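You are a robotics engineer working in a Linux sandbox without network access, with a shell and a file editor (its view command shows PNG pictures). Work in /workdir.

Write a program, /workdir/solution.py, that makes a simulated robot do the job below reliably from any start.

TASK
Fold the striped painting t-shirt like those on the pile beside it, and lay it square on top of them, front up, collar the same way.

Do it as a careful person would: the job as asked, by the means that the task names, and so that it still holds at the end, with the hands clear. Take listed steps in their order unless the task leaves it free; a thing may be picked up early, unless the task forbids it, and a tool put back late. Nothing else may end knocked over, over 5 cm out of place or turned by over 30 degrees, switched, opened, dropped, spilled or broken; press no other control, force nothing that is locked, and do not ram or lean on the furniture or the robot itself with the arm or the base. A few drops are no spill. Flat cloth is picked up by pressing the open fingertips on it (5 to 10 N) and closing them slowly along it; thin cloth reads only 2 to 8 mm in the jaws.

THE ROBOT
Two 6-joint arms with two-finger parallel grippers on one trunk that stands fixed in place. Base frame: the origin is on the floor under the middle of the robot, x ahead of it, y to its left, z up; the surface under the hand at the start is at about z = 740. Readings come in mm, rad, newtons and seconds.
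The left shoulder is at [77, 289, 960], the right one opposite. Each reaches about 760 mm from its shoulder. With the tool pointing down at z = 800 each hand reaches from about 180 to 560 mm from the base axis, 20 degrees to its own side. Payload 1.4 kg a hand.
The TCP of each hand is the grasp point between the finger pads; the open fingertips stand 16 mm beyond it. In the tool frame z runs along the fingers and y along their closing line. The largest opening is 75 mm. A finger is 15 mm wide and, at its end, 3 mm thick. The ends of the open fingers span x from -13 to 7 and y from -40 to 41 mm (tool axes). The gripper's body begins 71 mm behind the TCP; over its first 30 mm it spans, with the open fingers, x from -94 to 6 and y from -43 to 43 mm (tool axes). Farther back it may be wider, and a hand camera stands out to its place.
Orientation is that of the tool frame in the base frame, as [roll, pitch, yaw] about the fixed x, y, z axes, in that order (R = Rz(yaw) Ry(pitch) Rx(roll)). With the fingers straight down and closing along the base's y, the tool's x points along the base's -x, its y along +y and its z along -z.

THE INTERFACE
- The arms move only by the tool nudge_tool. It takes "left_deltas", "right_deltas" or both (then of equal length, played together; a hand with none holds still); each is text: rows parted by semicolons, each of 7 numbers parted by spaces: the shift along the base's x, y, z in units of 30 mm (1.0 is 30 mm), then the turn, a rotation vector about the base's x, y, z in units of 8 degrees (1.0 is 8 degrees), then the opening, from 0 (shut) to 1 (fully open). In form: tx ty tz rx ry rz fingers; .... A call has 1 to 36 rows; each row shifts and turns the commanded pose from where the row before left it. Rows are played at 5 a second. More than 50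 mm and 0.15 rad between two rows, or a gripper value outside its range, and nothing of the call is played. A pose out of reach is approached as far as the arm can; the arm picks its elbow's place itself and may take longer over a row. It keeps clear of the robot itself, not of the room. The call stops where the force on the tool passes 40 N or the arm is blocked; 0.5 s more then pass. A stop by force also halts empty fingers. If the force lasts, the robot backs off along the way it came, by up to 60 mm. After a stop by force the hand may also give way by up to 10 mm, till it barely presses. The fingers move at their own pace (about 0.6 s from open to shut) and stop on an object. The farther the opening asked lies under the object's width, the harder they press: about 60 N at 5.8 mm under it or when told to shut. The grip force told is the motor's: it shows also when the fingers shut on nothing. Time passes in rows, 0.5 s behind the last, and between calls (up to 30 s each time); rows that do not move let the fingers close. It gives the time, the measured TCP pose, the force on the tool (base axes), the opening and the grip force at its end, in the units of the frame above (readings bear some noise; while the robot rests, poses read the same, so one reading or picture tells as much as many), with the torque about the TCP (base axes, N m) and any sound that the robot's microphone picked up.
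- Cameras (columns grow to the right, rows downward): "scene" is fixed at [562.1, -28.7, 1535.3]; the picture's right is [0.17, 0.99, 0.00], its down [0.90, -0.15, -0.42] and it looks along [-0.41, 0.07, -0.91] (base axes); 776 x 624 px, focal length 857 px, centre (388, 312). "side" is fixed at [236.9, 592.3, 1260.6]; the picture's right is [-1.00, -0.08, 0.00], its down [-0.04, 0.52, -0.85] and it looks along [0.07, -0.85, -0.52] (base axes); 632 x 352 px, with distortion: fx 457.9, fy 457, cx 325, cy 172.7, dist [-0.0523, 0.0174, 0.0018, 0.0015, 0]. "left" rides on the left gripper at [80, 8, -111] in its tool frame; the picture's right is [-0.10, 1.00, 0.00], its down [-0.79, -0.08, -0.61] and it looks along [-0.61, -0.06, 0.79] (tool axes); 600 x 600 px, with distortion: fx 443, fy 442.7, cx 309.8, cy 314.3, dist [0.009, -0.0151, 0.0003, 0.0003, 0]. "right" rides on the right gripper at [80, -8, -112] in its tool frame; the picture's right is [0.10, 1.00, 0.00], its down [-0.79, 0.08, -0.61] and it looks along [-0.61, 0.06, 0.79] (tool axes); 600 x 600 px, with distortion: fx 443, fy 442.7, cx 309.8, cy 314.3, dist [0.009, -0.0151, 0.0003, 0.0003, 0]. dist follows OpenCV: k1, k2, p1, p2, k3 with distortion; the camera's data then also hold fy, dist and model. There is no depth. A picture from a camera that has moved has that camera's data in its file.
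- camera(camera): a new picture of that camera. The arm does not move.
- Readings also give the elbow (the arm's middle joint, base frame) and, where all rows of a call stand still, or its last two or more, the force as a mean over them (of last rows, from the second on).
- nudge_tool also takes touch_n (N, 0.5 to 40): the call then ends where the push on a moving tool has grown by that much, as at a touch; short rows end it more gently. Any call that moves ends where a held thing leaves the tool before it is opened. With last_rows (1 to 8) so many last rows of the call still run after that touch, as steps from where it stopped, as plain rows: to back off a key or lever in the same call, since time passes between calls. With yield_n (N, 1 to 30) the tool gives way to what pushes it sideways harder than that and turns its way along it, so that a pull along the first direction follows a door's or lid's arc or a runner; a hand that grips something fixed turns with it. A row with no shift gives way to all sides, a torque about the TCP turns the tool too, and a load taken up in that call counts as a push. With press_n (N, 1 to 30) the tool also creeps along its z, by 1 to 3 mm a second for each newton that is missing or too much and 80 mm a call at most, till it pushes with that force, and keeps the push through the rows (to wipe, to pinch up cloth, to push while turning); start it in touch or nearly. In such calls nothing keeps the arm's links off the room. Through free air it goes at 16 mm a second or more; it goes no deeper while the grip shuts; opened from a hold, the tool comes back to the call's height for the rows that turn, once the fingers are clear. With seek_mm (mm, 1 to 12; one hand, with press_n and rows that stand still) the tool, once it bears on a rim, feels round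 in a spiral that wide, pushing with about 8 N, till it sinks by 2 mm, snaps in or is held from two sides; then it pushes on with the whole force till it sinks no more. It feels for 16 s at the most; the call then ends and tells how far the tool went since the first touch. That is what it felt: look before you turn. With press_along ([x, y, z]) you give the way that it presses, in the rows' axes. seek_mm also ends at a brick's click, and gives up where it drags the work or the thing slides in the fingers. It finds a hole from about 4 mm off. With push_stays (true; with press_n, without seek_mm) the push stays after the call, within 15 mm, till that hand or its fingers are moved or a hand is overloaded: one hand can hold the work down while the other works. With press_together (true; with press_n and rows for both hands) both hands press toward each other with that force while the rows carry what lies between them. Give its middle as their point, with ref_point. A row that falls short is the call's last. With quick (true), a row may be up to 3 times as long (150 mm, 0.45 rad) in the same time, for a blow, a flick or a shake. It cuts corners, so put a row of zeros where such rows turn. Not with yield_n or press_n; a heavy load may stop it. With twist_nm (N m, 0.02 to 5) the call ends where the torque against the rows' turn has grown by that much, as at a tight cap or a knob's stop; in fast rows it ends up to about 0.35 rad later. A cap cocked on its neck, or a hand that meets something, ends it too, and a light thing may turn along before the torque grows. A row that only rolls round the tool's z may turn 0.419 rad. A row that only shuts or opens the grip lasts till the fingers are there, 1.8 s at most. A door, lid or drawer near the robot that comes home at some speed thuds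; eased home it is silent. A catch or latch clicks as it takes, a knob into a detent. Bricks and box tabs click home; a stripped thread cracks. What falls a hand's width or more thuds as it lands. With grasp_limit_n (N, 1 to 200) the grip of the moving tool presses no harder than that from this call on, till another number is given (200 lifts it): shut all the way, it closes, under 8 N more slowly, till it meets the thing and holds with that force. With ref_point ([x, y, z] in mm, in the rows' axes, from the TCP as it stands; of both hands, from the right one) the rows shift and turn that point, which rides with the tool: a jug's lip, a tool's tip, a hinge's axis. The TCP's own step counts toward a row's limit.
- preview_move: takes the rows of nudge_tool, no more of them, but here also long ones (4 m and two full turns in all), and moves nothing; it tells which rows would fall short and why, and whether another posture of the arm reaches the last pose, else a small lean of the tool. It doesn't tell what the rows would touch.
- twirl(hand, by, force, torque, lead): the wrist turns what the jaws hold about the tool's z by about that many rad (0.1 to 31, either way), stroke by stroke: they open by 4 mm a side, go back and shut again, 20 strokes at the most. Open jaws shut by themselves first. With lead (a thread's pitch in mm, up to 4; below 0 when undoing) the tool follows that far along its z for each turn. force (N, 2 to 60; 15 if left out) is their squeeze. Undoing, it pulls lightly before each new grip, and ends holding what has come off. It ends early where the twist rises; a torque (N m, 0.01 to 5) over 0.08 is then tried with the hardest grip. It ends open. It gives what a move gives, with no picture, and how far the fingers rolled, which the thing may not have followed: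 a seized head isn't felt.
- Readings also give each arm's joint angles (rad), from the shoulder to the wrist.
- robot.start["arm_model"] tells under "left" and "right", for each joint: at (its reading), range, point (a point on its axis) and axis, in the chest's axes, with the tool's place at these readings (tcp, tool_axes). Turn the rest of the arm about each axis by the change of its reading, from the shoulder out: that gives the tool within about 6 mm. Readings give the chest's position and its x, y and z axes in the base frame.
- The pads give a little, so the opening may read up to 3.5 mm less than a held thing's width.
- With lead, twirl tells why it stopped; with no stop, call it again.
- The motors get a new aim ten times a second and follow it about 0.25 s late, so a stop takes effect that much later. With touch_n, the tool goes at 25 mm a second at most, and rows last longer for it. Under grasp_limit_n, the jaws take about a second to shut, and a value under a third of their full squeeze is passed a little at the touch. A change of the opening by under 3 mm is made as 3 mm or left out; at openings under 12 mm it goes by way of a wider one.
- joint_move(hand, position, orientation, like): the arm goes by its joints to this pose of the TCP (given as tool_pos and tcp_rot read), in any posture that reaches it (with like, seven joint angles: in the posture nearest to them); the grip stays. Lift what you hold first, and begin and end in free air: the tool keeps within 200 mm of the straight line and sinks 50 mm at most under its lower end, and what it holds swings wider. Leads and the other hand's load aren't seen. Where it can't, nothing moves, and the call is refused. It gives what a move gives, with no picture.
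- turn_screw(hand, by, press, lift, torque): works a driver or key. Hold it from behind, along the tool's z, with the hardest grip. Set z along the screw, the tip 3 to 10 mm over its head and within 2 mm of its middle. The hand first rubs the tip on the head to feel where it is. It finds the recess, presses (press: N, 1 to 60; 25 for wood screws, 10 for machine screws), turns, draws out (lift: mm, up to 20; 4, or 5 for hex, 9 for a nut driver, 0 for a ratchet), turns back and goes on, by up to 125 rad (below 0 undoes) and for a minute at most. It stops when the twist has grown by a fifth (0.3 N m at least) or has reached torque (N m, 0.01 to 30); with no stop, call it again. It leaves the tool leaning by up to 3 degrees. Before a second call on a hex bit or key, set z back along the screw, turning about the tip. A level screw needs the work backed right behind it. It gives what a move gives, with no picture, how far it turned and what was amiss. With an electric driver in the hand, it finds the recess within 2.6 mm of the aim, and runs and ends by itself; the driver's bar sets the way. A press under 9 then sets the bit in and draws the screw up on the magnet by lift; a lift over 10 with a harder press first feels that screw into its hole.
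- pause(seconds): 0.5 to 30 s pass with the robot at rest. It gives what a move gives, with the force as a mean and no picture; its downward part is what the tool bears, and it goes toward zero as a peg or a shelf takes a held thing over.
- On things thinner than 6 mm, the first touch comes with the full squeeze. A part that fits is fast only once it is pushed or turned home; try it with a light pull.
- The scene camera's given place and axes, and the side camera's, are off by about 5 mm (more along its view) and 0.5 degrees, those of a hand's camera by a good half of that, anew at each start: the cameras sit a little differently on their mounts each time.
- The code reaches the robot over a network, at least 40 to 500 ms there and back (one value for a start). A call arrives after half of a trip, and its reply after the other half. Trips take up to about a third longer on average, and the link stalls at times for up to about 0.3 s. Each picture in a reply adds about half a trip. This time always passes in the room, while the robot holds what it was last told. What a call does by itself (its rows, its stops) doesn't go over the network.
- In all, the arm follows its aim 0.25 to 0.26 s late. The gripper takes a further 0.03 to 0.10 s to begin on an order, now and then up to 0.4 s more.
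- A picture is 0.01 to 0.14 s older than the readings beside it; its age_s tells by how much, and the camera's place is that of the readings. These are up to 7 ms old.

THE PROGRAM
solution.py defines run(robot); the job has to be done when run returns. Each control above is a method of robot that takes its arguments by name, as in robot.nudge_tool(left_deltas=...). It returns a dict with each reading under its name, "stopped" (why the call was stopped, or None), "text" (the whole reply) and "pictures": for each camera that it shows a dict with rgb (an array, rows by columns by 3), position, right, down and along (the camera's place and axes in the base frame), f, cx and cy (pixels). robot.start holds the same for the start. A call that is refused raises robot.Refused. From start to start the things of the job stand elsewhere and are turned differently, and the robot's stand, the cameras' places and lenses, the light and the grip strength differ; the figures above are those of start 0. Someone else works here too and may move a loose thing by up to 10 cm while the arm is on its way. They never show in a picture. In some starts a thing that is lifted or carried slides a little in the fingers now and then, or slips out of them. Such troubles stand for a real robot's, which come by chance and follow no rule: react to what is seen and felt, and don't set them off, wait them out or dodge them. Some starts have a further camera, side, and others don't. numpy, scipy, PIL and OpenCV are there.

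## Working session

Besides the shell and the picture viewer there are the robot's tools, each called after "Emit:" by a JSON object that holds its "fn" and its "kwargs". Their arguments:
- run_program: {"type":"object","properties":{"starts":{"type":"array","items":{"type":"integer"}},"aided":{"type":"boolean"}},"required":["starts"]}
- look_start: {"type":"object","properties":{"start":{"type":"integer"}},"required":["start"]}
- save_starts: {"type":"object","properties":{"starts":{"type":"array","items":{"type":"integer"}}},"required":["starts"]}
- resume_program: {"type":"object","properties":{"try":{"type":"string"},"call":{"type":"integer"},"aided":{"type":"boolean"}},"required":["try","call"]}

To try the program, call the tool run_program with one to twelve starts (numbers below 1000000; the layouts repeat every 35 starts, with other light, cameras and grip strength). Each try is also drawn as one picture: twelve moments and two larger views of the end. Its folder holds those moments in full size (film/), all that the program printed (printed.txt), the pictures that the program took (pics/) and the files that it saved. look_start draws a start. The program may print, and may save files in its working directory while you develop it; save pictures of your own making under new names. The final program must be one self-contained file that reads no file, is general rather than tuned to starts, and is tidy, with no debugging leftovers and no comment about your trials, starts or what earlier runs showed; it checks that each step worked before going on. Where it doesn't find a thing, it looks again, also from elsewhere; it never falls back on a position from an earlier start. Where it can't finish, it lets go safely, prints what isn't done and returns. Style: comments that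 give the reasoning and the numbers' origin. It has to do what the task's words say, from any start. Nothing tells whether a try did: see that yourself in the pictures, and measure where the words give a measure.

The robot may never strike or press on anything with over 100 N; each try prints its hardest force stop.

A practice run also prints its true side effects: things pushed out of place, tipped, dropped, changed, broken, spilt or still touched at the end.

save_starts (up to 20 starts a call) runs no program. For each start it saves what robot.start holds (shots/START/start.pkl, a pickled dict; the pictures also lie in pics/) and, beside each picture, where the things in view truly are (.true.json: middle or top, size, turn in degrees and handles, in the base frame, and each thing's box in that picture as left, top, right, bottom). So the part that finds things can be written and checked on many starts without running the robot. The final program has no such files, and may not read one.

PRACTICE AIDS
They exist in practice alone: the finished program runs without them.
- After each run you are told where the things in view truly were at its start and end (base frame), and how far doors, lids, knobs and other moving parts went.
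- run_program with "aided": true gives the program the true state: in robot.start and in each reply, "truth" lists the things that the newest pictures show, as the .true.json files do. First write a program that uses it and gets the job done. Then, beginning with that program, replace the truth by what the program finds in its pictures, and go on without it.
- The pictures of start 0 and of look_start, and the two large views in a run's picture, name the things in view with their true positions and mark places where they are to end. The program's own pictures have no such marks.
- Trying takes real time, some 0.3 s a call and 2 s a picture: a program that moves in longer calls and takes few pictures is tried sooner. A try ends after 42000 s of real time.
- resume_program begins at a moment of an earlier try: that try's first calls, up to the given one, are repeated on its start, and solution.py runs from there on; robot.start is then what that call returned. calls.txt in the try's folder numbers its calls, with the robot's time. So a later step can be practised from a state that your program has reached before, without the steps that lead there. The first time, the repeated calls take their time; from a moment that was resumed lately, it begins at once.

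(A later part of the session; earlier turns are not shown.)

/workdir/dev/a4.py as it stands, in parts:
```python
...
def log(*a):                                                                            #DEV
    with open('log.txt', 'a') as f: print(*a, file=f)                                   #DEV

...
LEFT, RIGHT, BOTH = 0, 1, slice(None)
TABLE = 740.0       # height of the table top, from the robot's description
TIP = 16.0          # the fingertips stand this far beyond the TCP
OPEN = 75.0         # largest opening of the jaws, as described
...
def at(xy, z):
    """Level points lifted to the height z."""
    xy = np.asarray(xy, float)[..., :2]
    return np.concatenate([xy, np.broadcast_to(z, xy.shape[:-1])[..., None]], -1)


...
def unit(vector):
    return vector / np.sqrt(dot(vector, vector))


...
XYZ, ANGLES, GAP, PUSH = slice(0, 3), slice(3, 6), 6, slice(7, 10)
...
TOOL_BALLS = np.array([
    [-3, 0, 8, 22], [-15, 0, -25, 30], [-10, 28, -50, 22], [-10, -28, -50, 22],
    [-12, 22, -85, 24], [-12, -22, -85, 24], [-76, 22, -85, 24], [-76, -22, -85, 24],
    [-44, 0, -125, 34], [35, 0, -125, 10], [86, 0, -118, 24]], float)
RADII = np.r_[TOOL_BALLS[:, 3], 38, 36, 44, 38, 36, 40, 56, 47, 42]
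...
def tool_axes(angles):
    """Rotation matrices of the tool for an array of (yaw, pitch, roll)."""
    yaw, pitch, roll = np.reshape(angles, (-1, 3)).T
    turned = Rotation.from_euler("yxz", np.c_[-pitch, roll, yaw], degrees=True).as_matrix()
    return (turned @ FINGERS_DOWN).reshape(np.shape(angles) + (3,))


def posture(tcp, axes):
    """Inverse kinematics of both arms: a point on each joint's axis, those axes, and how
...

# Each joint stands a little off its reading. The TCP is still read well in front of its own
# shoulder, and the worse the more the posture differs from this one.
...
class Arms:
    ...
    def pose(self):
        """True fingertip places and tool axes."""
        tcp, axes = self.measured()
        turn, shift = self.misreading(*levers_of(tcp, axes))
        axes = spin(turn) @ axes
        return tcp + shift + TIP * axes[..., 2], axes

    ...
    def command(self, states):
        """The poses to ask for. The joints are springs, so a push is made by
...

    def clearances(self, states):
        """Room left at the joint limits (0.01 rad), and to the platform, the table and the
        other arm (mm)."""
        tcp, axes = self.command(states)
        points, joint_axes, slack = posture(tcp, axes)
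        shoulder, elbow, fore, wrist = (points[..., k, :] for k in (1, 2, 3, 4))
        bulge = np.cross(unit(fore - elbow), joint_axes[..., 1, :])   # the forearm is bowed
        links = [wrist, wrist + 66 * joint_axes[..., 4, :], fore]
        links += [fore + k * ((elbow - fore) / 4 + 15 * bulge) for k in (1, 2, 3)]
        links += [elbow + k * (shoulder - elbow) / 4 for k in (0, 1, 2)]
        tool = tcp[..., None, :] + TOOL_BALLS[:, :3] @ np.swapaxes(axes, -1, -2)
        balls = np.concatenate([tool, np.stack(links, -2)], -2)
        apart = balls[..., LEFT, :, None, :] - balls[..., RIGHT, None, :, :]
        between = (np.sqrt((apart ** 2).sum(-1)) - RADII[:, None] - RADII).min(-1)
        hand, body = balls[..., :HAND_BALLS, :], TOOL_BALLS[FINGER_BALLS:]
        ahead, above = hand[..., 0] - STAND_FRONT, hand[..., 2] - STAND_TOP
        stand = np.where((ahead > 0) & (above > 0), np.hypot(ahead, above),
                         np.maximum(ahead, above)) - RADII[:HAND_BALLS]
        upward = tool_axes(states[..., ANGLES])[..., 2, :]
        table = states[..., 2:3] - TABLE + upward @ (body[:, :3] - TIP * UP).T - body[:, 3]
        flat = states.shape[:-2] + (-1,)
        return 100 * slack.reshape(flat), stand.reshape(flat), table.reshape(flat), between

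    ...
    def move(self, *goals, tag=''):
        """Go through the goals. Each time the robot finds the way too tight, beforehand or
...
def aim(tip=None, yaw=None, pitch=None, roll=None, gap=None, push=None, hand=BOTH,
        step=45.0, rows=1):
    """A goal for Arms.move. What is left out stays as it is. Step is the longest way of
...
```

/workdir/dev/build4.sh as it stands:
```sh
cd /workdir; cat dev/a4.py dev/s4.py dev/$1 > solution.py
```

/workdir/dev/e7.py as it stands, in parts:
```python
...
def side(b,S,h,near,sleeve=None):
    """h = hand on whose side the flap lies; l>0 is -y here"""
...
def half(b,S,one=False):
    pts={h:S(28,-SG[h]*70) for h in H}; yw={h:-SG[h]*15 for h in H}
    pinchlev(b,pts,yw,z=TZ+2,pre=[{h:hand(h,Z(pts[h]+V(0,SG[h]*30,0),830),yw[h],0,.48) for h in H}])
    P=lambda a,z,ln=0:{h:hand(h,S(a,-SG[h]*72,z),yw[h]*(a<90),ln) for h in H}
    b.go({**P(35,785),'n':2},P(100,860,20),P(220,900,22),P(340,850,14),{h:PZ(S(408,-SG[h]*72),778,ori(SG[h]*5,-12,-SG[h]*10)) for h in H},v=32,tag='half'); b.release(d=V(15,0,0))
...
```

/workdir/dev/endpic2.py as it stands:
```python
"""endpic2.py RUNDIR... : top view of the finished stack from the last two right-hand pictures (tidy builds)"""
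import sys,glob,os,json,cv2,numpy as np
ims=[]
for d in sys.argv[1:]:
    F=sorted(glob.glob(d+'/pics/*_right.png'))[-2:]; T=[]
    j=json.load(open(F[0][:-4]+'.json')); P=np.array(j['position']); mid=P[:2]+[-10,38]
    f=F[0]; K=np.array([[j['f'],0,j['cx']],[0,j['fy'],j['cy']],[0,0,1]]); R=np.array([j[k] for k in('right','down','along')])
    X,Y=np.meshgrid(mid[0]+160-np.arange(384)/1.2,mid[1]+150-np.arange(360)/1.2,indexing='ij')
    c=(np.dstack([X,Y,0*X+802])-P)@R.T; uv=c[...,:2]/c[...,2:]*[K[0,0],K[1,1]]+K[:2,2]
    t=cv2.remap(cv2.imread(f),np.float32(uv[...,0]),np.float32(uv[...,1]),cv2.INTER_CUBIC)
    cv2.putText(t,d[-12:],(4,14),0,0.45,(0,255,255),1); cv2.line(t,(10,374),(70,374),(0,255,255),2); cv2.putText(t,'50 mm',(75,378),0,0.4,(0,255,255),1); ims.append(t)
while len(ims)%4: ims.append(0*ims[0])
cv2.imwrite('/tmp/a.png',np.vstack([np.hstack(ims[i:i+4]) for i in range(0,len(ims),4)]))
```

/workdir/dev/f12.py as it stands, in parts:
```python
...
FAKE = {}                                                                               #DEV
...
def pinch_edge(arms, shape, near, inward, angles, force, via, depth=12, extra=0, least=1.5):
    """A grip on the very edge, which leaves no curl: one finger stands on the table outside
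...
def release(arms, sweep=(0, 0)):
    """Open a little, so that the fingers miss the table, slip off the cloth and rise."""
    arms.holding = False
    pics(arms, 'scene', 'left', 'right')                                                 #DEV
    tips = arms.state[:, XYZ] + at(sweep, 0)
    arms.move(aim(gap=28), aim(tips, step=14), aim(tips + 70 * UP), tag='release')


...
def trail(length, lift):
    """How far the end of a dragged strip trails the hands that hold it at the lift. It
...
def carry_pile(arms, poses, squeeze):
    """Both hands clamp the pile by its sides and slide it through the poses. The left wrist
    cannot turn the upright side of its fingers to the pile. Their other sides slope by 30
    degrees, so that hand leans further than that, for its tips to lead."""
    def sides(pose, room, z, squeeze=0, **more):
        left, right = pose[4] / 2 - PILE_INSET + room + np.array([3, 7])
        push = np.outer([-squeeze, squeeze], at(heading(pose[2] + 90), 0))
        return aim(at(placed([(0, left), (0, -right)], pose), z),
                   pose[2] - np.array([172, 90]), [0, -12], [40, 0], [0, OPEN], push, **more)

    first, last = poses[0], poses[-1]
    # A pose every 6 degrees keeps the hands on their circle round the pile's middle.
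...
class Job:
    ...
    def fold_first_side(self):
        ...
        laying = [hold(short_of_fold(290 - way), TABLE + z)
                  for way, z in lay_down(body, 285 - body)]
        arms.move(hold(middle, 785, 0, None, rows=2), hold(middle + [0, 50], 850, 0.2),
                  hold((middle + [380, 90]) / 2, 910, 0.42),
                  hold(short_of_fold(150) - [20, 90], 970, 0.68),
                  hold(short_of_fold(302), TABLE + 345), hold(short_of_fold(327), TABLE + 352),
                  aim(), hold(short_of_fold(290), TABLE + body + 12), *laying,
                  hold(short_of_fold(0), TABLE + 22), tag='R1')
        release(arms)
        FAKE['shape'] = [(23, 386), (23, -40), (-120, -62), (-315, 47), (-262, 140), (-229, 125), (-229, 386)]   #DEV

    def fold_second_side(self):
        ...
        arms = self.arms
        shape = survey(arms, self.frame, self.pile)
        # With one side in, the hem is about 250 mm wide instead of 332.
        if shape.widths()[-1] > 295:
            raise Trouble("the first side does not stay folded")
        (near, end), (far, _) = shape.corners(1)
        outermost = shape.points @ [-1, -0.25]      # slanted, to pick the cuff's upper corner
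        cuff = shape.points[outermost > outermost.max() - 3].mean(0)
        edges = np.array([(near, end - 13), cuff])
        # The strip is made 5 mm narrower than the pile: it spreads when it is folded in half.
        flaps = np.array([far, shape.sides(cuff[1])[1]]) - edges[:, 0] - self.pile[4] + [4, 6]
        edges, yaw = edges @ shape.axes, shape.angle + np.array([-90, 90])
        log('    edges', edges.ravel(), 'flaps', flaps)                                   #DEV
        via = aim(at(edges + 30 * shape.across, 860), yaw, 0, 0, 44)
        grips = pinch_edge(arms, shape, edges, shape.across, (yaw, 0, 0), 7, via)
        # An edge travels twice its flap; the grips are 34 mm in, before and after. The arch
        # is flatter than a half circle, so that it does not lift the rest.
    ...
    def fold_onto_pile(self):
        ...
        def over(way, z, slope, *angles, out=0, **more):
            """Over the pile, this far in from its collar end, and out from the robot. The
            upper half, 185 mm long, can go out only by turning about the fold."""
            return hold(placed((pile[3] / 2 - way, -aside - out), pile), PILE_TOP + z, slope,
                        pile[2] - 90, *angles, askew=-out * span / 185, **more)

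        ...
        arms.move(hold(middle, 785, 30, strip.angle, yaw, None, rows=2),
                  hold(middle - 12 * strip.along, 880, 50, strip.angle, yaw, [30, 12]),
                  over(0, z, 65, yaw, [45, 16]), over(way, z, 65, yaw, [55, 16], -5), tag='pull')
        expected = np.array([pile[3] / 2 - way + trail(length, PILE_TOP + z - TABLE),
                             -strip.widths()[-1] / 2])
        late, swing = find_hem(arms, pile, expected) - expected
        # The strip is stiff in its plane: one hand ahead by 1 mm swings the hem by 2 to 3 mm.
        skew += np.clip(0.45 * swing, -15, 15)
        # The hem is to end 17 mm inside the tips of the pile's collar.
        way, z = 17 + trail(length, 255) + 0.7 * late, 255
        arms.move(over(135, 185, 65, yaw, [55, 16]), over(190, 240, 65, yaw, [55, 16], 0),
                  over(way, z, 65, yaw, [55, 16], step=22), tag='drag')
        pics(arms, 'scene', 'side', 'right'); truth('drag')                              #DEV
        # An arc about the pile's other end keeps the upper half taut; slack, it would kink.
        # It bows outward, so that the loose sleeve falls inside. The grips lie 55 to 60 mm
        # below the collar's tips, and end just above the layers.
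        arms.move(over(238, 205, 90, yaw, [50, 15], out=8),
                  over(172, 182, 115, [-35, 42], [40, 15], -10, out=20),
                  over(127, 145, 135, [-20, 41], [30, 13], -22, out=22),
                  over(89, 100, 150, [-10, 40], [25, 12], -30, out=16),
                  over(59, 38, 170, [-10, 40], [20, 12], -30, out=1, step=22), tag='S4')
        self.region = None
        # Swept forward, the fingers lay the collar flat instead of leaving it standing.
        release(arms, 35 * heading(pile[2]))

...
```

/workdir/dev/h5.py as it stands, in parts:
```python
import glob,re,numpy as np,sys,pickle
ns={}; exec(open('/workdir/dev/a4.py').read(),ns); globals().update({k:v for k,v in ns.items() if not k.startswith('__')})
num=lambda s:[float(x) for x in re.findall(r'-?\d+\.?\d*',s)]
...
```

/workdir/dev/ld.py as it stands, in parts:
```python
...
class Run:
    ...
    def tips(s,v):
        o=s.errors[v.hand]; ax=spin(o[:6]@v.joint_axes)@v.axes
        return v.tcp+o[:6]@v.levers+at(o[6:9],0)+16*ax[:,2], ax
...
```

```bash
cd /workdir; cp dev/a4.py dev/a4_023.py; cp dev/f12.py dev/f13.py; python3 - <<'E'
p='/workdir/dev/a4.py'; s=open(p).read()
old=s[s.index("    def clearances(self, states):"):s.index("        hand, body = balls")]
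new='''    def clearances(self, states):
        """Room left at the joint limits (0.01 rad), and to the platform, the table and the
        other arm (mm)."""
        balls, slack = balls_of(*self.command(states))
        # The robot checks the poses asked for, but the arms can touch only where they truly
        # are. There half the usual margin is enough, as the balls are drawn on the large side.
        axes = tool_axes(states[..., ANGLES])
        true_balls, _ = balls_of(states[..., XYZ] - TIP * axes[..., 2], axes)
        between = np.minimum(room_between(balls), room_between(true_balls) + 8)
'''
s=s.replace(old,new)
s=s.replace('''        upward = tool_axes(states[..., ANGLES])[..., 2, :]
        table = states[..., 2:3] - TABLE + upward @ (body''','''        table = states[..., 2:3] - TABLE + axes[..., 2, :] @ (body''')
s=s.replace('''# Each joint stands a little off''','''def balls_of(tcp, axes):
    """The middles of the balls that stand for both arms, and the slack of their joints."""
    points, joint_axes, slack = posture(tcp, axes)
    shoulder, elbow, fore, wrist = (points[..., k, :] for k in (1, 2, 3, 4))
    bulge = np.cross(unit(fore - elbow), joint_axes[..., 1, :])   # the forearm is bowed
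    links = [wrist, wrist + 66 * joint_axes[..., 4, :], fore]
    links += [fore + k * ((elbow - fore) / 4 + 15 * bulge) for k in (1, 2, 3)]
    links += [elbow + k * (shoulder - elbow) / 4 for k in (0, 1, 2)]
    tool = tcp[..., None, :] + TOOL_BALLS[:, :3] @ np.swapaxes(axes, -1, -2)
    return np.concatenate([tool, np.stack(links, -2)], -2), slack


def room_between(balls):
    """For each ball of the left arm, the distance to the right arm."""
    apart = balls[..., LEFT, :, None, :] - balls[..., RIGHT, None, :, :]
    return (np.sqrt((apart ** 2).sum(-1)) - RADII[:, None] - RADII).min(-1)


# Each joint stands a little off''')
open(p,'w').write(s)

p='/workdir/dev/f13.py'; s=open(p).read()
# clamp: left wrist away from the right upper arm
s=s.replace('''    degrees, so that hand leans further than that, for its tips to lead."""''','''    degrees, so that hand leans further than that, for its tips to lead. As the pile turns,
    it also pitches, to keep its wrist from under the right arm."""''')
s=s.replace("pose[2] - np.array([172, 90]), [0, -12], [40, 0], [0, OPEN], push, **more)",
            "pose[2] - np.array([172, 90]), [pose[2] / 4, -12], [40, 0], [0, OPEN], push,\n                   **more)")
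# second fold: pull the sleeve flat first
old=s[s.index("        edges = np.array([(near, end - 13), cuff])"):s.index("        release(arms)\n        FAKE['shape'] = [(23, 386), (23, -40), (-69")]
new='''        edges, far = np.array([(near, end - 13), cuff]), np.array([far, shape.sides(cuff[1])[1]])
        # The sleeve has landed a little rucked, or turned toward the hem, and would leave a
        # pleat in the shoulder. So it is first drawn out to where it is on the flat shirt:
        # 341 mm from the fold and 108 mm from the collar's tips.
        flat_cuff = np.array([far[1] - 341, shape.ends[0] + 108])
        smoothing = np.array([(0, 0), np.clip(flat_cuff - cuff, [-25, -45], 0)])
        # The strip is made a little narrower than the pile: it spreads when it is folded in half.
        flaps = far - (edges + smoothing)[:, 0] - self.pile[4] + [4, 3]
        edges, yaw = edges @ shape.axes, shape.angle + np.array([-90, 90])
        log('    edges', edges.ravel(), 'flaps', flaps, 'smoothing', smoothing[1])        #DEV
        via = aim(at(edges + 30 * shape.across, 860), yaw, 0, 0, 44)
        grips = pinch_edge(arms, shape, edges, shape.across, (yaw, 0, 0), 7, via)
        # An edge travels twice its flap; the grips are 34 mm in, before and after. The arch
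        # is flatter than a half circle, so that it does not lift the rest.
        starts, ways = grips + smoothing @ shape.axes, np.maximum(2 * flaps - 68, 10)
        arch = ((0.03, 0.13), (0.25, 0.31), (0.5, 0.36), (0.78, 0.23), (1, 0))
        low = TABLE + np.array([14, 18])
        arms.move(aim(at(grips, low), push=0, rows=2), aim(at(starts, low), step=15), aim(),
                  *[aim(at(starts + part * np.outer(ways, shape.across), low + rise * ways), step=25)
                    for part, rise in arch], tag='S3')
'''
s=s.replace(old,new)
s=s.replace('''        # The hem is to end 17 mm inside the tips of the pile's collar.
        way, z = 17 + trail(length, 255) + 0.7 * late, 255
        arms.move(over(135, 185, 65, yaw, [55, 16]), over(190, 240, 65, yaw, [55, 16], 0),
                  over(way, z, 65, yaw, [55, 16], step=22), tag='drag')''','''        # The hem is to end 17 mm inside the tips of the pile's collar. The right hand pitches
        # forward, which draws its elbow back from where the left wrist comes.
        way, z = 17 + trail(length, 255) + 0.7 * late, 255
        arms.move(over(135, 185, 65, yaw, [55, 22]), over(190, 240, 65, yaw, [58, 30], 0),
                  over(way, z, 65, [-52, 42], [60, 33], step=22), tag='drag')''')
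s=s.replace('''over(238, 205, 90, yaw, [50, 15], out=8),
                  over(172, 182, 115, [-35, 42], [40, 15], -10, out=20),''','''over(238, 205, 90, [-52, 42], [58, 32], out=8),
                  over(172, 182, 115, [-35, 42], [44, 22], -10, out=20),''')
open(p,'w').write(s)
E
diff dev/f12.py dev/f13.py | head -90; bash dev/build4.sh f13.py; python3 dev/dry3.py 2,22,5 '^(\.\.|!!) (pinch|hover|S3|S4|drag|pull|to clamp|skim|lag|unclamp|R1|release)|FAILED|TROUBLE' | cut -c1-170 | awk 'NR<=62 || /!!|time/'
```

```text
314c314,315
<     degrees, so that hand leans further than that, for its tips to lead."""
---
>     degrees, so that hand leans further than that, for its tips to lead. As the pile turns,
>     it also pitches, to keep its wrist from under the right arm."""
319c320,321
<                    pose[2] - np.array([172, 90]), [0, -12], [40, 0], [0, OPEN], push, **more)
---
>                    pose[2] - np.array([172, 90]), [pose[2] / 4, -12], [40, 0], [0, OPEN], push,
>                    **more)
464,466c466,473
<         edges = np.array([(near, end - 13), cuff])
<         # The strip is made 5 mm narrower than the pile: it spreads when it is folded in half.
<         flaps = np.array([far, shape.sides(cuff[1])[1]]) - edges[:, 0] - self.pile[4] + [4, 6]
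---
>         edges, far = np.array([(near, end - 13), cuff]), np.array([far, shape.sides(cuff[1])[1]])
>         # The sleeve has landed a little rucked, or turned toward the hem, and would leave a
>         # pleat in the shoulder. So it is first drawn out to where it is on the flat shirt:
>         # 341 mm from the fold and 108 mm from the collar's tips.
>         flat_cuff = np.array([far[1] - 341, shape.ends[0] + 108])
>         smoothing = np.array([(0, 0), np.clip(flat_cuff - cuff, [-25, -45], 0)])
>         # The strip is made a little narrower than the pile: it spreads when it is folded in half.
>         flaps = far - (edges + smoothing)[:, 0] - self.pile[4] + [4, 3]
468c475
<         log('    edges', edges.ravel(), 'flaps', flaps)                                   #DEV
---
>         log('    edges', edges.ravel(), 'flaps', flaps, 'smoothing', smoothing[1])        #DEV
473c480
<         ways = np.maximum(2 * flaps - 68, 10)
---
>         starts, ways = grips + smoothing @ shape.axes, np.maximum(2 * flaps - 68, 10)
475,479c482,485
<         # A sleeve that lies turned toward the hem would pull a pleat into the shoulder. So
<         # the cuff is brought to 108 mm from the collar's tips, as it is on the flat shirt.
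<         travel = np.c_[ways, [0, np.clip(shape.ends[0] + 108 - cuff[1], -45, 0)]] @ shape.axes
<         arms.move(*[aim(at(grips + part * travel, TABLE + np.array([14, 18]) + rise * ways),
<                         push=0, step=25) for part, rise in arch], tag='S3')
---
>         low = TABLE + np.array([14, 18])
>         arms.move(aim(at(grips, low), push=0, rows=2), aim(at(starts, low), step=15), aim(),
>                   *[aim(at(starts + part * np.outer(ways, shape.across), low + rise * ways), step=25)
>                     for part, rise in arch], tag='S3')
566c572,573
<         # The hem is to end 17 mm inside the tips of the pile's collar.
---
>         # The hem is to end 17 mm inside the tips of the pile's collar. The right hand pitches
>         # forward, which draws its elbow back from where the left wrist comes.
568,569c575,576
<         arms.move(over(135, 185, 65, yaw, [55, 16]), over(190, 240, 65, yaw, [55, 16], 0),
<                   over(way, z, 65, yaw, [55, 16], step=22), tag='drag')
---
>         arms.move(over(135, 185, 65, yaw, [55, 22]), over(190, 240, 65, yaw, [58, 30], 0),
>                   over(way, z, 65, [-52, 42], [60, 33], step=22), tag='drag')
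574,575c581,582
<         arms.move(over(238, 205, 90, yaw, [50, 15], out=8),
<                   over(172, 182, 115, [-35, 42], [40, 15], -10, out=20),
---
>         arms.move(over(238, 205, 90, [-52, 42], [58, 32], out=8),
>                   over(172, 182, 115, [-35, 42], [44, 22], -10, out=20),
2 time 220 cpu 9.1
.. hover slack/stand/table/gap [ 6. 46. 86. 46.] spare 0 of 15 end [218. -47. 783. -23. -21.  -0. 567. -99. 779.  -0.  25.   1.]
.. pinch slack/stand/table/gap [10. 17. 50. 23.] spare 0 of 16 end [218. -47. 747. -23. -21.  -0. 567. -99. 743.  -0.  18.   0.]
.. R1 slack/stand/table/gap [ 7. 42. 70. 30.] spare 0 of 42 end [ 620.  348.  762. -104.   -4.    7.  540.    0.  762.  -78.   -6.    7.]
.. release slack/stand/table/gap [  8. 330.  86. 175.] spare 0 of 4 end [ 620.  348.  832. -106.   -7.    9.  540.    0.  832.  -80.   -8.    9.]
.. hover slack/stand/table/gap [  8.  53. 112. 115.] spare 0 of 8 end [ 418.  415.  778. -103.   -2.   -0.  257.  118.  777.   77.    2.   -2.]
.. pinch slack/stand/table/gap [ 8. 51. 76. 96.] spare 0 of 16 end [ 435.  411.  742. -103.   -2.   -0.  275.  114.  741.   77.    0.    0.]
.. S3 slack/stand/table/gap [  7.  66.  82. 102.] spare 0 of 20 end [ 503.  393.  754. -103.   -2.   -0.  509.   54.  758.   82.   12.  -16.]
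.. release slack/stand/table/gap [  8. 277.  85. 154.] spare 0 of 4 end [ 503.  393.  824. -103.   -2.   -0.  509.   54.  828.   82.   14.  -18.]
.. skim slack/stand/table/gap [  8. 130.  70. 570.] spare 0 of 3 end [ 360.  240. 1000.  -46.    1.    1.  335. -584.  756.  -89.  -15.   -0.]
.. skim slack/stand/table/gap [  8. 130.  65. 564.] spare 0 of 2 end [ 360.  240. 1000.  -46.    1.    1.  335. -564.  751.  -89.  -15.   -0.]
.. skim slack/stand/table/gap [  8. 130.  65. 551.] spare 0 of 3 end [ 360.  240. 1000.  -46.    1.    1.  335. -519.  751.  -89.  -15.   -0.]
.. skim slack/stand/table/gap [  8. 130.  65. 538.] spare 0 of 3 end [ 360.  240. 1000.  -46.    1.    1.  335. -474.  751.  -89.  -15.   -0.]
.. skim slack/stand/table/gap [  8. 130.  65. 526.] spare 0 of 3 end [ 360.  240. 1000.  -46.    1.    1.  335. -429.  751.  -89.  -15.   -0.]
.. skim slack/stand/table/gap [  8. 130.  65. 499.] spare 0 of 3 end [ 360.  240. 1000.  -46.    1.    1.  335. -384.  751.  -89.  -15.   -0.]
.. skim slack/stand/table/gap [  8. 130.  65. 458.] spare 0 of 3 end [ 360.  240. 1000.  -46.    1.    1.  335. -339.  751.  -89.  -15.   -0.]
.. skim slack/stand/table/gap [  8. 130.  65. 417.] spare 0 of 3 end [ 360.  240. 1000.  -46.    1.    1.  335. -294.  751.  -89.  -15.   -0.]
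.. to clamp slack/stand/table/gap [  8.  61.  55. 183.] spare 0 of 29 end [ 328.  -82.  756. -171.    0.   40.  332. -332.  756.  -89.  -12.    0.]
.. skim slack/stand/table/gap [ 11.  62.  55. 148.] spare 0 of 2 end [ 328. -101.  756. -171.    0.   40.  332. -313.  756.  -89.  -12.    0.]
.. skim slack/stand/table/gap [ 13.  62.  48. 116.] spare 0 of 3 end [ 329. -120.  749. -171.    0.   40.  332. -294.  752.  -89.  -12.    0.]
.. skim slack/stand/table/gap [14. 62. 48. 91.] spare 0 of 3 end [ 329. -120.  749. -171.    0.   40.  332. -294.  752.  -89.  -12.    0.]
.. skim slack/stand/table/gap [19. 46. 40. 90.] spare 0 of 10 end [ 321. -136.  741. -142.    8.   40.  409. -287.  751.  -60.  -12.    0.]
.. skim slack/stand/table/gap [27. 44. 40. 77.] spare 0 of 9 end [ 325. -171.  741. -113.   15.   40.  476. -260.  753.  -31.  -12.    0.]
.. skim slack/stand/table/gap [ 7. 44. 39. 29.] spare 0 of 6 end [ 344. -163.  741.  -95.   19.   40.  515. -202.  754.  -13.   -3.    0.]
.. lag slack/stand/table/gap [ 8. 39. 39. 44.] spare 0 of 3 end [ 328. -161.  741.  -95.   19.   40.  534. -206.  754.  -14.    2.    0.]
.. unclamp slack/stand/table/gap [ 4. 15. 39. 32.] spare 0 of 10 end [ 293. -151.  890.  -95.   19.   40.  565. -214.  890.  -17.   12.   10.]
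.. hover slack/stand/table/gap [  5. 124.  99.  41.] spare 0 of 13 end [382.  -1. 779. -58.  20.   7. 552. -38. 779.  28.  26.   6.]
.. pinch slack/stand/table/gap [ 10. 113.  75.  31.] spare 0 of 16 end [397.   9. 743. -58.  20.   7. 540. -17. 743.  29.  20.   7.]
.. pull slack/stand/table/gap [  8. 114.  93.  27.] spare 0 of 13 end [ 355. -151.  918.  -58.   55.   -5.  507. -197.  942.   29.   18.   -5.]
.. drag slack/stand/table/gap [  8. 122. 179.  59.] spare 0 of 10 end [ 313. -332. 1025.  -65.   65.   -0.  466. -379. 1049.   29.   33.    0.]
.. S4 slack/stand/table/gap [ 16.  82. 121.  15.] spare 0 of 17 end [ 362. -124.  818.  -20.   24.  -35.  523. -136.  822.   29.   11.  -25.]
.. release slack/stand/table/gap [  8.  81. 120.  15.] spare 0 of 6 end [ 370.  -90.  888.  -19.   26.  -36.  531. -101.  892.   32.   13.  -25.]
.. to clamp slack/stand/table/gap [ 6. 22. 54. 32.] spare 0 of 20 end [ 307. -154.  756.  -95.   19.   40.  552. -211.  756.  -14.    6.    0.]
.. skim slack/stand/table/gap [ 8. 25. 54. 44.] spare 0 of 3 end [ 326. -159.  756.  -95.   19.   40.  533. -206.  756.  -14.    2.    0.]
.. skim slack/stand/table/gap [ 6. 37. 47. 44.] spare 0 of 3 end [ 344. -163.  749.  -95.   19.   40.  515. -202.  752.  -14.   -3.    0.]
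.. skim slack/stand/table/gap [ 8. 50. 47. 33.] spare 0 of 3 end [ 344. -163.  749.  -95.   19.   40.  515. -202.  752.  -14.   -3.    0.]
.. skim slack/stand/table/gap [ 7. 48. 39. 43.] spare 0 of 10 end [ 323. -133.  741. -124.   12.   40.  452. -251.  758.  -42.  -12.    0.]
.. skim slack/stand/table/gap [52. 44. 41. 86.] spare 0 of 8 end [ 318. -120.  741. -148.    6.   40.  390. -279.  754.  -66.  -12.    0.]
.. skim slack/stand/table/gap [15. 45. 40. 86.] spare 0 of 8 end [ 319. -120.  741. -171.    0.   40.  322. -294.  752.  -89.  -12.    0.]
.. lag slack/stand/table/gap [ 12.  54.  40. 107.] spare 0 of 3 end [ 318.  -95.  741. -171.    0.   40.  328. -308.  752.  -89.  -12.    0.]
.. unclamp slack/stand/table/gap [ 10.  51.  40. 119.] spare 0 of 10 end [ 318.  -68.  890. -171.    0.   40.  322. -346.  890.  -89.  -12.    0.]
.. skim slack/stand/table/gap [  8. 115.  70. 133.] spare 0 of 2 end [ 360.  240. 1000.  -45.    1.    1.  321.  -95.  756.   91.  -15.    0.]
.. skim slack/stand/table/gap [  8. 116.  65. 150.] spare 0 of 2 end [ 360.  240. 1000.  -45.    1.    1.  321. -115.  751.   91.  -15.    0.]
.. skim slack/stand/table/gap [  8. 116.  65. 173.] spare 0 of 3 end [ 360.  240. 1000.  -45.    1.    1.  321. -160.  751.   91.  -15.    0.]
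.. skim slack/stand/table/gap [  8. 116.  65. 213.] spare 0 of 3 end [ 360.  240. 1000.  -45.    1.    1.  321. -205.  751.   91.  -15.    0.]
.. skim slack/stand/table/gap [  8. 116.  65. 256.] spare 0 of 3 end [ 360.  240. 1000.  -45.    1.    1.  321. -250.  751.   91.  -15.    0.]
.. skim slack/stand/table/gap [  8. 116.  65. 299.] spare 0 of 3 end [ 360.  240. 1000.  -45.    1.    1.  321. -295.  751.   91.  -15.    0.]
.. skim slack/stand/table/gap [  8. 116.  65. 344.] spare 0 of 3 end [ 360.  240. 1000.  -45.    1.    1.  321. -340.  751.   91.  -15.    0.]
.. skim slack/stand/table/gap [  8. 116.  65. 388.] spare 0 of 3 end [ 360.  240. 1000.  -45.    1.    1.  321. -385.  751.   91.  -15.    0.]
22 time 217 cpu 9.5
.. hover slack/stand/table/gap [ 5. 40. 83. 36.] spare 0 of 14 end [211. -33. 783. -18. -23.  -0. 563. -55. 779.   4.  29.   2.]
.. pinch slack/stand/table/gap [ 8. 18. 47. 25.] spare 0 of 17 end [211. -33. 747. -18. -23.  -0. 563. -55. 743.   5.  20.   0.]
.. R1 slack/stand/table/gap [ 7. 37. 66. 32.] spare 0 of 42 end [ 620.  348.  762. -104.   -4.    7.  540.    0.  762.  -78.   -5.    7.]
.. release slack/stand/table/gap [  8. 330.  86. 175.] spare 0 of 4 end [ 620.  348.  832. -105.   -6.    9.  540.    0.  832.  -79.   -7.    9.]
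.. hover slack/stand/table/gap [  8.  53. 112. 115.] spare 0 of 8 end [ 418.  415.  778. -103.   -2.   -0.  257.  118.  777.   77.    2.   -2.]
.. pinch slack/stand/table/gap [ 8. 51. 76. 96.] spare 0 of 16 end [ 435.  411.  742. -103.   -2.   -0.  275.  114.  741.   77.    0.    0.]
.. S3 slack/stand/table/gap [  7.  66.  82. 102.] spare 0 of 20 end [ 503.  393.  754. -103.   -2.   -0.  509.   54.  758.   82.   12.  -16.]
.. release slack/stand/table/gap [  8. 277.  85. 154.] spare 0 of 4 end [ 503.  393.  824. -103.   -2.   -0.  509.   54.  828.   82.   14.  -18.]
.. skim slack/stand/table/gap [  8. 130.  70. 555.] spare 0 of 3 end [ 360.  240. 1000.  -46.    1.    1.  335. -534.  756.  -89.  -15.   -0.]
.. skim slack/stand/table/gap [  8. 130.  65. 550.] spare 0 of 2 end [ 360.  240. 1000.  -46.    1.    1.  335. -514.  751.  -89.  -15.   -0.]
.. skim slack/stand/table/gap [  8. 130.  65. 537.] spare 0 of 3 end [ 360.  240. 1000.  -46.    1.    1.  335. -470.  751.  -89.  -15.   -0.]
.. skim slack/stand/table/gap [  8. 130.  65. 525.] spare 0 of 3 end [ 360.  240. 1000.  -46.    1.    1.  335. -426.  751.  -89.  -15.   -0.]
5 time 242 cpu 10.4
numpy/_core/fromnumeric.py:3860: RuntimeWarning: Mean of empty slice.
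  return _methods._mean(a, axis=axis, dtype=dtype,
numpy/_core/_methods.py:144: RuntimeWarning: invalid value encountered in divide
  ret = ret.dtype.type(ret / rcount)
```

```bash
cd /workdir; head -c 300 solution.py; grep -c DEV solution.py
```

```text
"""Fold a t-shirt like those on the pile beside it, and lay it square on top of them.

1. The hand cameras find the flat shirt and the pile. The shirt's outline, seen in several
   postures, also tells how far each hand truly is from its readings.
2. Both hands lift the shirt by one fold line and la79
```

Emit:
{"fn": "run_program", "kwargs": {"starts": [233,287,238,302,284,319,316,323,281,320,209,241], "aided": true}}

```text
start 233: the program ran to its end; ended at 274 s after 160 calls; force stops 0; side effects: none; picture: runs/024_start233/film.png
truly, at the start (base frame, mm): striped t-shirt middle [402.0, 40.0, 742.0], its own corners (two of the hem, then the upper outer ends) [[165.0, 199.0, 742.0], [176.0, -133.0, 742.0], [525.0, -208.0, 743.0], [509.0, 296.0, 743.0]], the middle of its top edge [605.0, 47.0, 742.0], 100% lying open; folded striped t-shirt middle [330.0, -425.0, 771.0], turned -89.0 degrees; folded striped t-shirt middle [340.0, -421.0, 750.0], turned -91.0 degrees
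truly, at the end (base frame, mm): striped t-shirt middle [350.0, -435.0, 793.0], its own corners (two of the hem, then the upper outer ends) [[469.0, -403.0, 770.0], [467.0, -455.0, 771.0], [316.0, -405.0, 804.0], [342.0, -442.0, 794.0]], the middle of its top edge [442.0, -430.0, 791.0], 28% lying open; folded striped t-shirt middle [328.0, -427.0, 771.0], turned -89.0 degrees; folded striped t-shirt middle [348.0, -430.0, 750.0], turned -92.0 degrees

start 287: the program ran to its end; ended at 309 s after 181 calls; force stops 0; side effects: none; picture: runs/024_start287/film.png
truly, at the start (base frame, mm): striped t-shirt middle [446.0, 98.0, 742.0], its own corners (two of the hem, then the upper outer ends) [[186.0, 215.0, 742.0], [252.0, -111.0, 742.0], [609.0, -126.0, 743.0], [508.0, 368.0, 743.0]], the middle of its top edge [645.0, 139.0, 742.0], 100% lying open; folded striped t-shirt middle [330.0, -375.0, 771.0], turned -89.0 degrees; folded striped t-shirt middle [340.0, -371.0, 750.0], turned -91.0 degrees
truly, at the end (base frame, mm): striped t-shirt middle [343.0, -375.0, 794.0], its own corners (two of the hem, then the upper outer ends) [[434.0, -375.0, 793.0], [434.0, -403.0, 793.0], [374.0, -314.0, 803.0], [354.0, -374.0, 795.0]], the middle of its top edge [455.0, -362.0, 787.0], 29% lying open; folded striped t-shirt middle [335.0, -368.0, 771.0], turned -90.0 degrees; folded striped t-shirt middle [346.0, -368.0, 750.0], turned -89.0 degrees
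Not done: the shirt is not folded square on the pile (it stands out over the pile's edge by 25 mm).

start 238: the program ran to its end; ended at 245 s after 156 calls; force stops 0; side effects: none; picture: runs/024_start238/film.png
truly, at the start (base frame, mm): striped t-shirt middle [422.0, 12.0, 742.0], its own corners (two of the hem, then the upper outer ends) [[188.0, 175.0, 742.0], [193.0, -158.0, 742.0], [541.0, -238.0, 743.0], [533.0, 266.0, 743.0]], the middle of its top edge [625.0, 16.0, 742.0], 100% lying open
truly, at the end (base frame, mm): striped t-shirt middle [388.0, -475.0, 794.0], its own corners (two of the hem, then the upper outer ends) [[473.0, -462.0, 801.0], [471.0, -497.0, 788.0], [428.0, -422.0, 803.0], [433.0, -440.0, 790.0]], the middle of its top edge [494.0, -458.0, 791.0], 28% lying open; folded striped t-shirt middle [403.0, -471.0, 771.0], turned -90.0 degrees; folded striped t-shirt middle [386.0, -476.0, 750.0], turned -91.0 degrees

start 302: the program ran to its end; ended at 329 s after 175 calls; force stops 0; side effects: tee pile was pushed out of place; picture: runs/024_start302/film.png
truly, at the start (base frame, mm): striped t-shirt middle [418.0, 42.0, 742.0], its own corners (two of the hem, then the upper outer ends) [[203.0, 229.0, 742.0], [172.0, -102.0, 742.0], [509.0, -220.0, 743.0], [556.0, 282.0, 743.0]], the middle of its top edge [620.0, 23.0, 742.0], 100% lying open; folded striped t-shirt middle [330.0, -425.0, 771.0], turned -89.0 degrees; folded striped t-shirt middle [340.0, -421.0, 750.0], turned -91.0 degrees
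truly, at the end (base frame, mm): striped t-shirt middle [341.0, -416.0, 795.0], its own corners (two of the hem, then the upper outer ends) [[436.0, -388.0, 792.0], [417.0, -426.0, 787.0], [389.0, -365.0, 807.0], [374.0, -385.0, 792.0]], the middle of its top edge [457.0, -423.0, 783.0], 28% lying open; folded striped t-shirt middle [351.0, -425.0, 771.0], turned -98.0 degrees; folded striped t-shirt middle [395.0, -426.0, 750.0], turned -69.0 degrees

start 284: the program ran to its end; ended at 290 s after 194 calls; force stops 0; side effects: none; picture: runs/024_start284/film.png
truly, at the start (base frame, mm): striped t-shirt middle [473.0, 106.0, 742.0], its own corners (two of the hem, then the upper outer ends) [[222.0, 242.0, 742.0], [265.0, -89.0, 742.0], [619.0, -130.0, 743.0], [555.0, 371.0, 743.0]], the middle of its top edge [674.0, 132.0, 742.0], 100% lying open; folded striped t-shirt middle [330.0, -375.0, 771.0], turned -89.0 degrees; folded striped t-shirt middle [340.0, -371.0, 750.0], turned -91.0 degrees
truly, at the end (base frame, mm): striped t-shirt middle [332.0, -370.0, 794.0], its own corners (two of the hem, then the upper outer ends) [[418.0, -347.0, 798.0], [421.0, -391.0, 789.0], [365.0, -316.0, 801.0], [336.0, -291.0, 790.0]], the middle of its top edge [450.0, -355.0, 783.0], 29% lying open; folded striped t-shirt middle [333.0, -365.0, 771.0], turned -91.0 degrees; folded striped t-shirt middle [344.0, -364.0, 750.0], turned -88.0 degrees

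start 319: the program ran to its end; ended at 290 s after 196 calls; force stops 0; side effects: none; picture: runs/024_start319/film.png
truly, at the start (base frame, mm): striped t-shirt middle [473.0, 106.0, 742.0], its own corners (two of the hem, then the upper outer ends) [[222.0, 242.0, 742.0], [265.0, -89.0, 742.0], [619.0, -130.0, 743.0], [555.0, 371.0, 743.0]], the middle of its top edge [674.0, 132.0, 742.0], 100% lying open; folded striped t-shirt middle [330.0, -375.0, 771.0], turned -89.0 degrees; folded striped t-shirt middle [340.0, -371.0, 750.0], turned -91.0 degrees
truly, at the end (base frame, mm): striped t-shirt middle [326.0, -389.0, 793.0], its own corners (two of the hem, then the upper outer ends) [[409.0, -389.0, 796.0], [402.0, -429.0, 788.0], [359.0, -333.0, 812.0], [362.0, -314.0, 788.0]], the middle of its top edge [444.0, -369.0, 784.0], 30% lying open; folded striped t-shirt middle [335.0, -376.0, 771.0], turned -92.0 degrees; folded striped t-shirt middle [340.0, -377.0, 750.0], turned -90.0 degrees

start 316: the program ran to its end; ended at 412 s after 285 calls; force stops 0; side effects: tee pile was pushed out of place; tee pile was pushed out of place; picture: runs/024_start316/film.png
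truly, at the start (base frame, mm): striped t-shirt middle [411.0, -8.0, 742.0], its own corners (two of the hem, then the upper outer ends) [[177.0, 155.0, 742.0], [183.0, -178.0, 742.0], [530.0, -258.0, 743.0], [522.0, 246.0, 743.0]], the middle of its top edge [614.0, -4.0, 742.0], 100% lying open; folded striped t-shirt middle [330.0, -425.0, 771.0], turned -89.0 degrees; folded striped t-shirt middle [340.0, -421.0, 750.0], turned -91.0 degrees
truly, at the end (base frame, mm): striped t-shirt middle [295.0, -415.0, 813.0], its own corners (two of the hem, then the upper outer ends) [[416.0, -397.0, 811.0], [411.0, -418.0, 806.0], [313.0, -354.0, 803.0], [255.0, -397.0, 801.0]], the middle of its top edge [389.0, -415.0, 820.0], 25% lying open; folded striped t-shirt middle [295.0, -422.0, 790.0], turned -92.0 degrees; folded striped t-shirt middle [278.0, -427.0, 759.0], turned -88.0 degrees

start 323: the program ran to its end; ended at 299 s after 175 calls; force stops 0; side effects: none; picture: runs/024_start323/film.png
truly, at the start (base frame, mm): striped t-shirt middle [457.0, 64.0, 742.0], its own corners (two of the hem, then the upper outer ends) [[220.0, 223.0, 742.0], [232.0, -110.0, 742.0], [581.0, -184.0, 743.0], [563.0, 321.0, 743.0]], the middle of its top edge [660.0, 72.0, 742.0], 100% lying open; folded striped t-shirt middle [330.0, -425.0, 771.0], turned -89.0 degrees; folded striped t-shirt middle [340.0, -421.0, 750.0], turned -91.0 degrees
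truly, at the end (base frame, mm): striped t-shirt middle [325.0, -436.0, 793.0], its own corners (two of the hem, then the upper outer ends) [[427.0, -406.0, 790.0], [418.0, -473.0, 790.0], [362.0, -388.0, 805.0], [337.0, -425.0, 794.0]], the middle of its top edge [424.0, -440.0, 789.0], 28% lying open; folded striped t-shirt middle [330.0, -423.0, 771.0], turned -92.0 degrees; folded striped t-shirt middle [351.0, -426.0, 750.0], turned -91.0 degrees

start 281: the program ran to its end; ended at 252 s after 143 calls; force stops 0; side effects: none; picture: runs/024_start281/film.png
truly, at the start (base frame, mm): striped t-shirt middle [411.0, -8.0, 742.0], its own corners (two of the hem, then the upper outer ends) [[177.0, 155.0, 742.0], [183.0, -178.0, 742.0], [530.0, -258.0, 743.0], [522.0, 246.0, 743.0]], the middle of its top edge [614.0, -4.0, 742.0], 100% lying open; folded striped t-shirt middle [330.0, -425.0, 771.0], turned -89.0 degrees; folded striped t-shirt middle [340.0, -421.0, 750.0], turned -91.0 degrees
truly, at the end (base frame, mm): striped t-shirt middle [327.0, -421.0, 796.0], its own corners (two of the hem, then the upper outer ends) [[419.0, -408.0, 794.0], [408.0, -425.0, 787.0], [377.0, -370.0, 802.0], [350.0, -417.0, 797.0]], the middle of its top edge [435.0, -408.0, 797.0], 26% lying open; folded striped t-shirt middle [323.0, -426.0, 771.0], turned -89.0 degrees; folded striped t-shirt middle [334.0, -429.0, 750.0], turned -91.0 degrees

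start 320: the program ran to its end; ended at 326 s after 203 calls; force stops 0; side effects: none; picture: runs/024_start320/film.png
truly, at the start (base frame, mm): striped t-shirt middle [455.0, 38.0, 742.0], its own corners (two of the hem, then the upper outer ends) [[176.0, 98.0, 742.0], [308.0, -207.0, 742.0], [660.0, -148.0, 743.0], [460.0, 315.0, 743.0]], the middle of its top edge [641.0, 118.0, 742.0], 100% lying open; folded striped t-shirt middle [330.0, -425.0, 771.0], turned -89.0 degrees; folded striped t-shirt middle [340.0, -421.0, 750.0], turned -91.0 degrees
truly, at the end (base frame, mm): striped t-shirt middle [331.0, -429.0, 795.0], its own corners (two of the hem, then the upper outer ends) [[414.0, -408.0, 795.0], [412.0, -445.0, 793.0], [327.0, -400.0, 811.0], [383.0, -388.0, 791.0]], the middle of its top edge [442.0, -435.0, 778.0], 29% lying open; folded striped t-shirt middle [324.0, -421.0, 771.0], turned -92.0 degrees; folded striped t-shirt middle [333.0, -425.0, 750.0], turned -91.0 degrees

start 209: the program ran to its end; ended at 296 s after 168 calls; force stops 0; side effects: none; picture: runs/024_start209/film.png
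truly, at the start (base frame, mm): striped t-shirt middle [451.0, 79.0, 742.0], its own corners (two of the hem, then the upper outer ends) [[191.0, 198.0, 742.0], [256.0, -129.0, 742.0], [613.0, -146.0, 743.0], [514.0, 349.0, 743.0]], the middle of its top edge [650.0, 119.0, 742.0], 100% lying open; folded striped t-shirt middle [330.0, -375.0, 771.0], turned -89.0 degrees; folded striped t-shirt middle [340.0, -371.0, 750.0], turned -91.0 degrees
truly, at the end (base frame, mm): striped t-shirt middle [329.0, -371.0, 795.0], its own corners (two of the hem, then the upper outer ends) [[418.0, -368.0, 792.0], [419.0, -387.0, 790.0], [356.0, -320.0, 812.0], [364.0, -354.0, 790.0]], the middle of its top edge [438.0, -367.0, 794.0], 27% lying open; folded striped t-shirt middle [328.0, -374.0, 771.0], turned -90.0 degrees; folded striped t-shirt middle [343.0, -378.0, 750.0], turned -92.0 degrees

start 241: the program ran to its end; ended at 287 s after 194 calls; force stops 0; side effects: none; picture: runs/024_start241/film.png
truly, at the start (base frame, mm): striped t-shirt middle [416.0, 103.0, 742.0], its own corners (two of the hem, then the upper outer ends) [[184.0, 269.0, 742.0], [185.0, -64.0, 742.0], [532.0, -149.0, 743.0], [530.0, 356.0, 743.0]], the middle of its top edge [619.0, 104.0, 742.0], 100% lying open; folded striped t-shirt middle [330.0, -375.0, 771.0], turned -89.0 degrees; folded striped t-shirt middle [340.0, -371.0, 750.0], turned -91.0 degrees
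truly, at the end (base frame, mm): striped t-shirt middle [337.0, -376.0, 794.0], its own corners (two of the hem, then the upper outer ends) [[438.0, -352.0, 792.0], [442.0, -397.0, 791.0], [342.0, -323.0, 806.0], [394.0, -327.0, 796.0]], the middle of its top edge [441.0, -385.0, 791.0], 26% lying open; folded striped t-shirt middle [345.0, -375.0, 771.0], turned -90.0 degrees; folded striped t-shirt middle [357.0, -379.0, 750.0], turned -91.0 degrees
```

```bash
cd /workdir; grep -H "leant" runs/024_*/log.txt | cut -c1-200; for d in runs/024_*; do echo $d $(grep -h "OFF" $d/log.txt | sed 's/ *OFF//' | python3 -c "
import sys,re
for l in sys.stdin: print([round(float(x)) for x in re.findall(r'-?\d+\.?\d*',l)],end=' ')"); done; echo; for d in runs/023_*; do echo $d $(grep -h "OFF" $d/log.txt | sed 's/ *OFF//' | python3 -c "
import sys,re
for l in sys.stdin: print([round(float(x)) for x in re.findall(r'-?\d+\.?\d*',l)],end=' ')"); done; python3 dev/endpic2.py runs/024_*
```

```text
runs/024_start209 [-40, -225, -75] [-77, -65, -74] [-7, -25, 3] [-6, -3, 2]
runs/024_start233 [-49, -260, -76] [-87, -54, -75] [-12, -15, 0] [-10, -4, 0]
runs/024_start238 [19, -304, -77] [-36, -47, -75] [3, -28, -2] [-9, 6, 2]
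runs/024_start241 [-60, -214, -76] [-94, -50, -75] [-10, -2, 4] [-8, -2, 5] [-7, -2, 4]
runs/024_start281 [-45, -272, -77] [-88, -63, -75] [-3, -12, 1]
runs/024_start284 [-64, -217, -77] [-94, -54, -76] [-8, -4, 3] [-9, 10, 4] [-7, 5, 2]
runs/024_start287 [-56, -221, -76] [-88, -56, -75] [-14, -10, 1] [-10, -4, -1]
runs/024_start302 [-56, -257, -78] [-92, -53, -76] [-22, -60, -18] [-12, -7, -4] [-12, -4, -2]
runs/024_start316 [-34, -270, -76] [-84, -63, -74] [-26, -36, -5] [-15, -6, -1] [-19, -3, -1] [-19, 0, -1] [-16, 2, 0] [-13, -6, 0] [-15, 3, 2] [-4, 1, 2]
runs/024_start319 [-66, -218, -76] [-96, -58, -75] [-12, 2, 5] [-13, 6, 3] [-13, 6, 1]
runs/024_start320 [-40, -268, -75] [-89, -57, -72] [-11, -9, -1] [-7, 2, 7] [-11, 14, 3]
runs/024_start323 [-44, -252, -75] [-89, -49, -74] [-10, -19, 0] [-10, 2, 2]

runs/023_start229 [19, -302, -76] [-42, -42, -74] [-2, -8, 2]
runs/023_start233 [-57, -267, -76] [-99, -60, -75] [-2, -5, 2]
runs/023_start237 [-51, -253, -77] [-89, -47, -75] [-9, -8, 3] [-10, 7, 0] [-11, 6, 0]
runs/023_start238 [5, -305, -76] [-53, -50, -73] [-1, -29, -5] [-10, -2, 7] [-10, 5, 1]
runs/023_start241 [-53, -212, -75] [-88, -52, -74] [-4, -6, 1]
runs/023_start280 [-46, -262, -76] [-92, -58, -74] [-6, -6, 1]
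runs/023_start284 [-55, -218, -75] [-91, -57, -74] [-4, -3, 1]
runs/023_start287 [-52, -221, -76] [-87, -56, -74] [-2, -27, 3] [-11, -1, 5] [-17, 8, 2]
runs/023_start302 [-50, -261, -77] [-87, -55, -76] [-5, 6, 2]
runs/023_start316 [-71, -264, -78] [-110, -54, -76] [-8, -1, 1]
runs/023_start319 [-61, -217, -76] [-91, -56, -75] [-3, -3, 3]
runs/023_start323 [-47, -257, -75] [-92, -51, -74] [-1, -16, 2] [-11, 9, 1] [-10, 6, 0]
```

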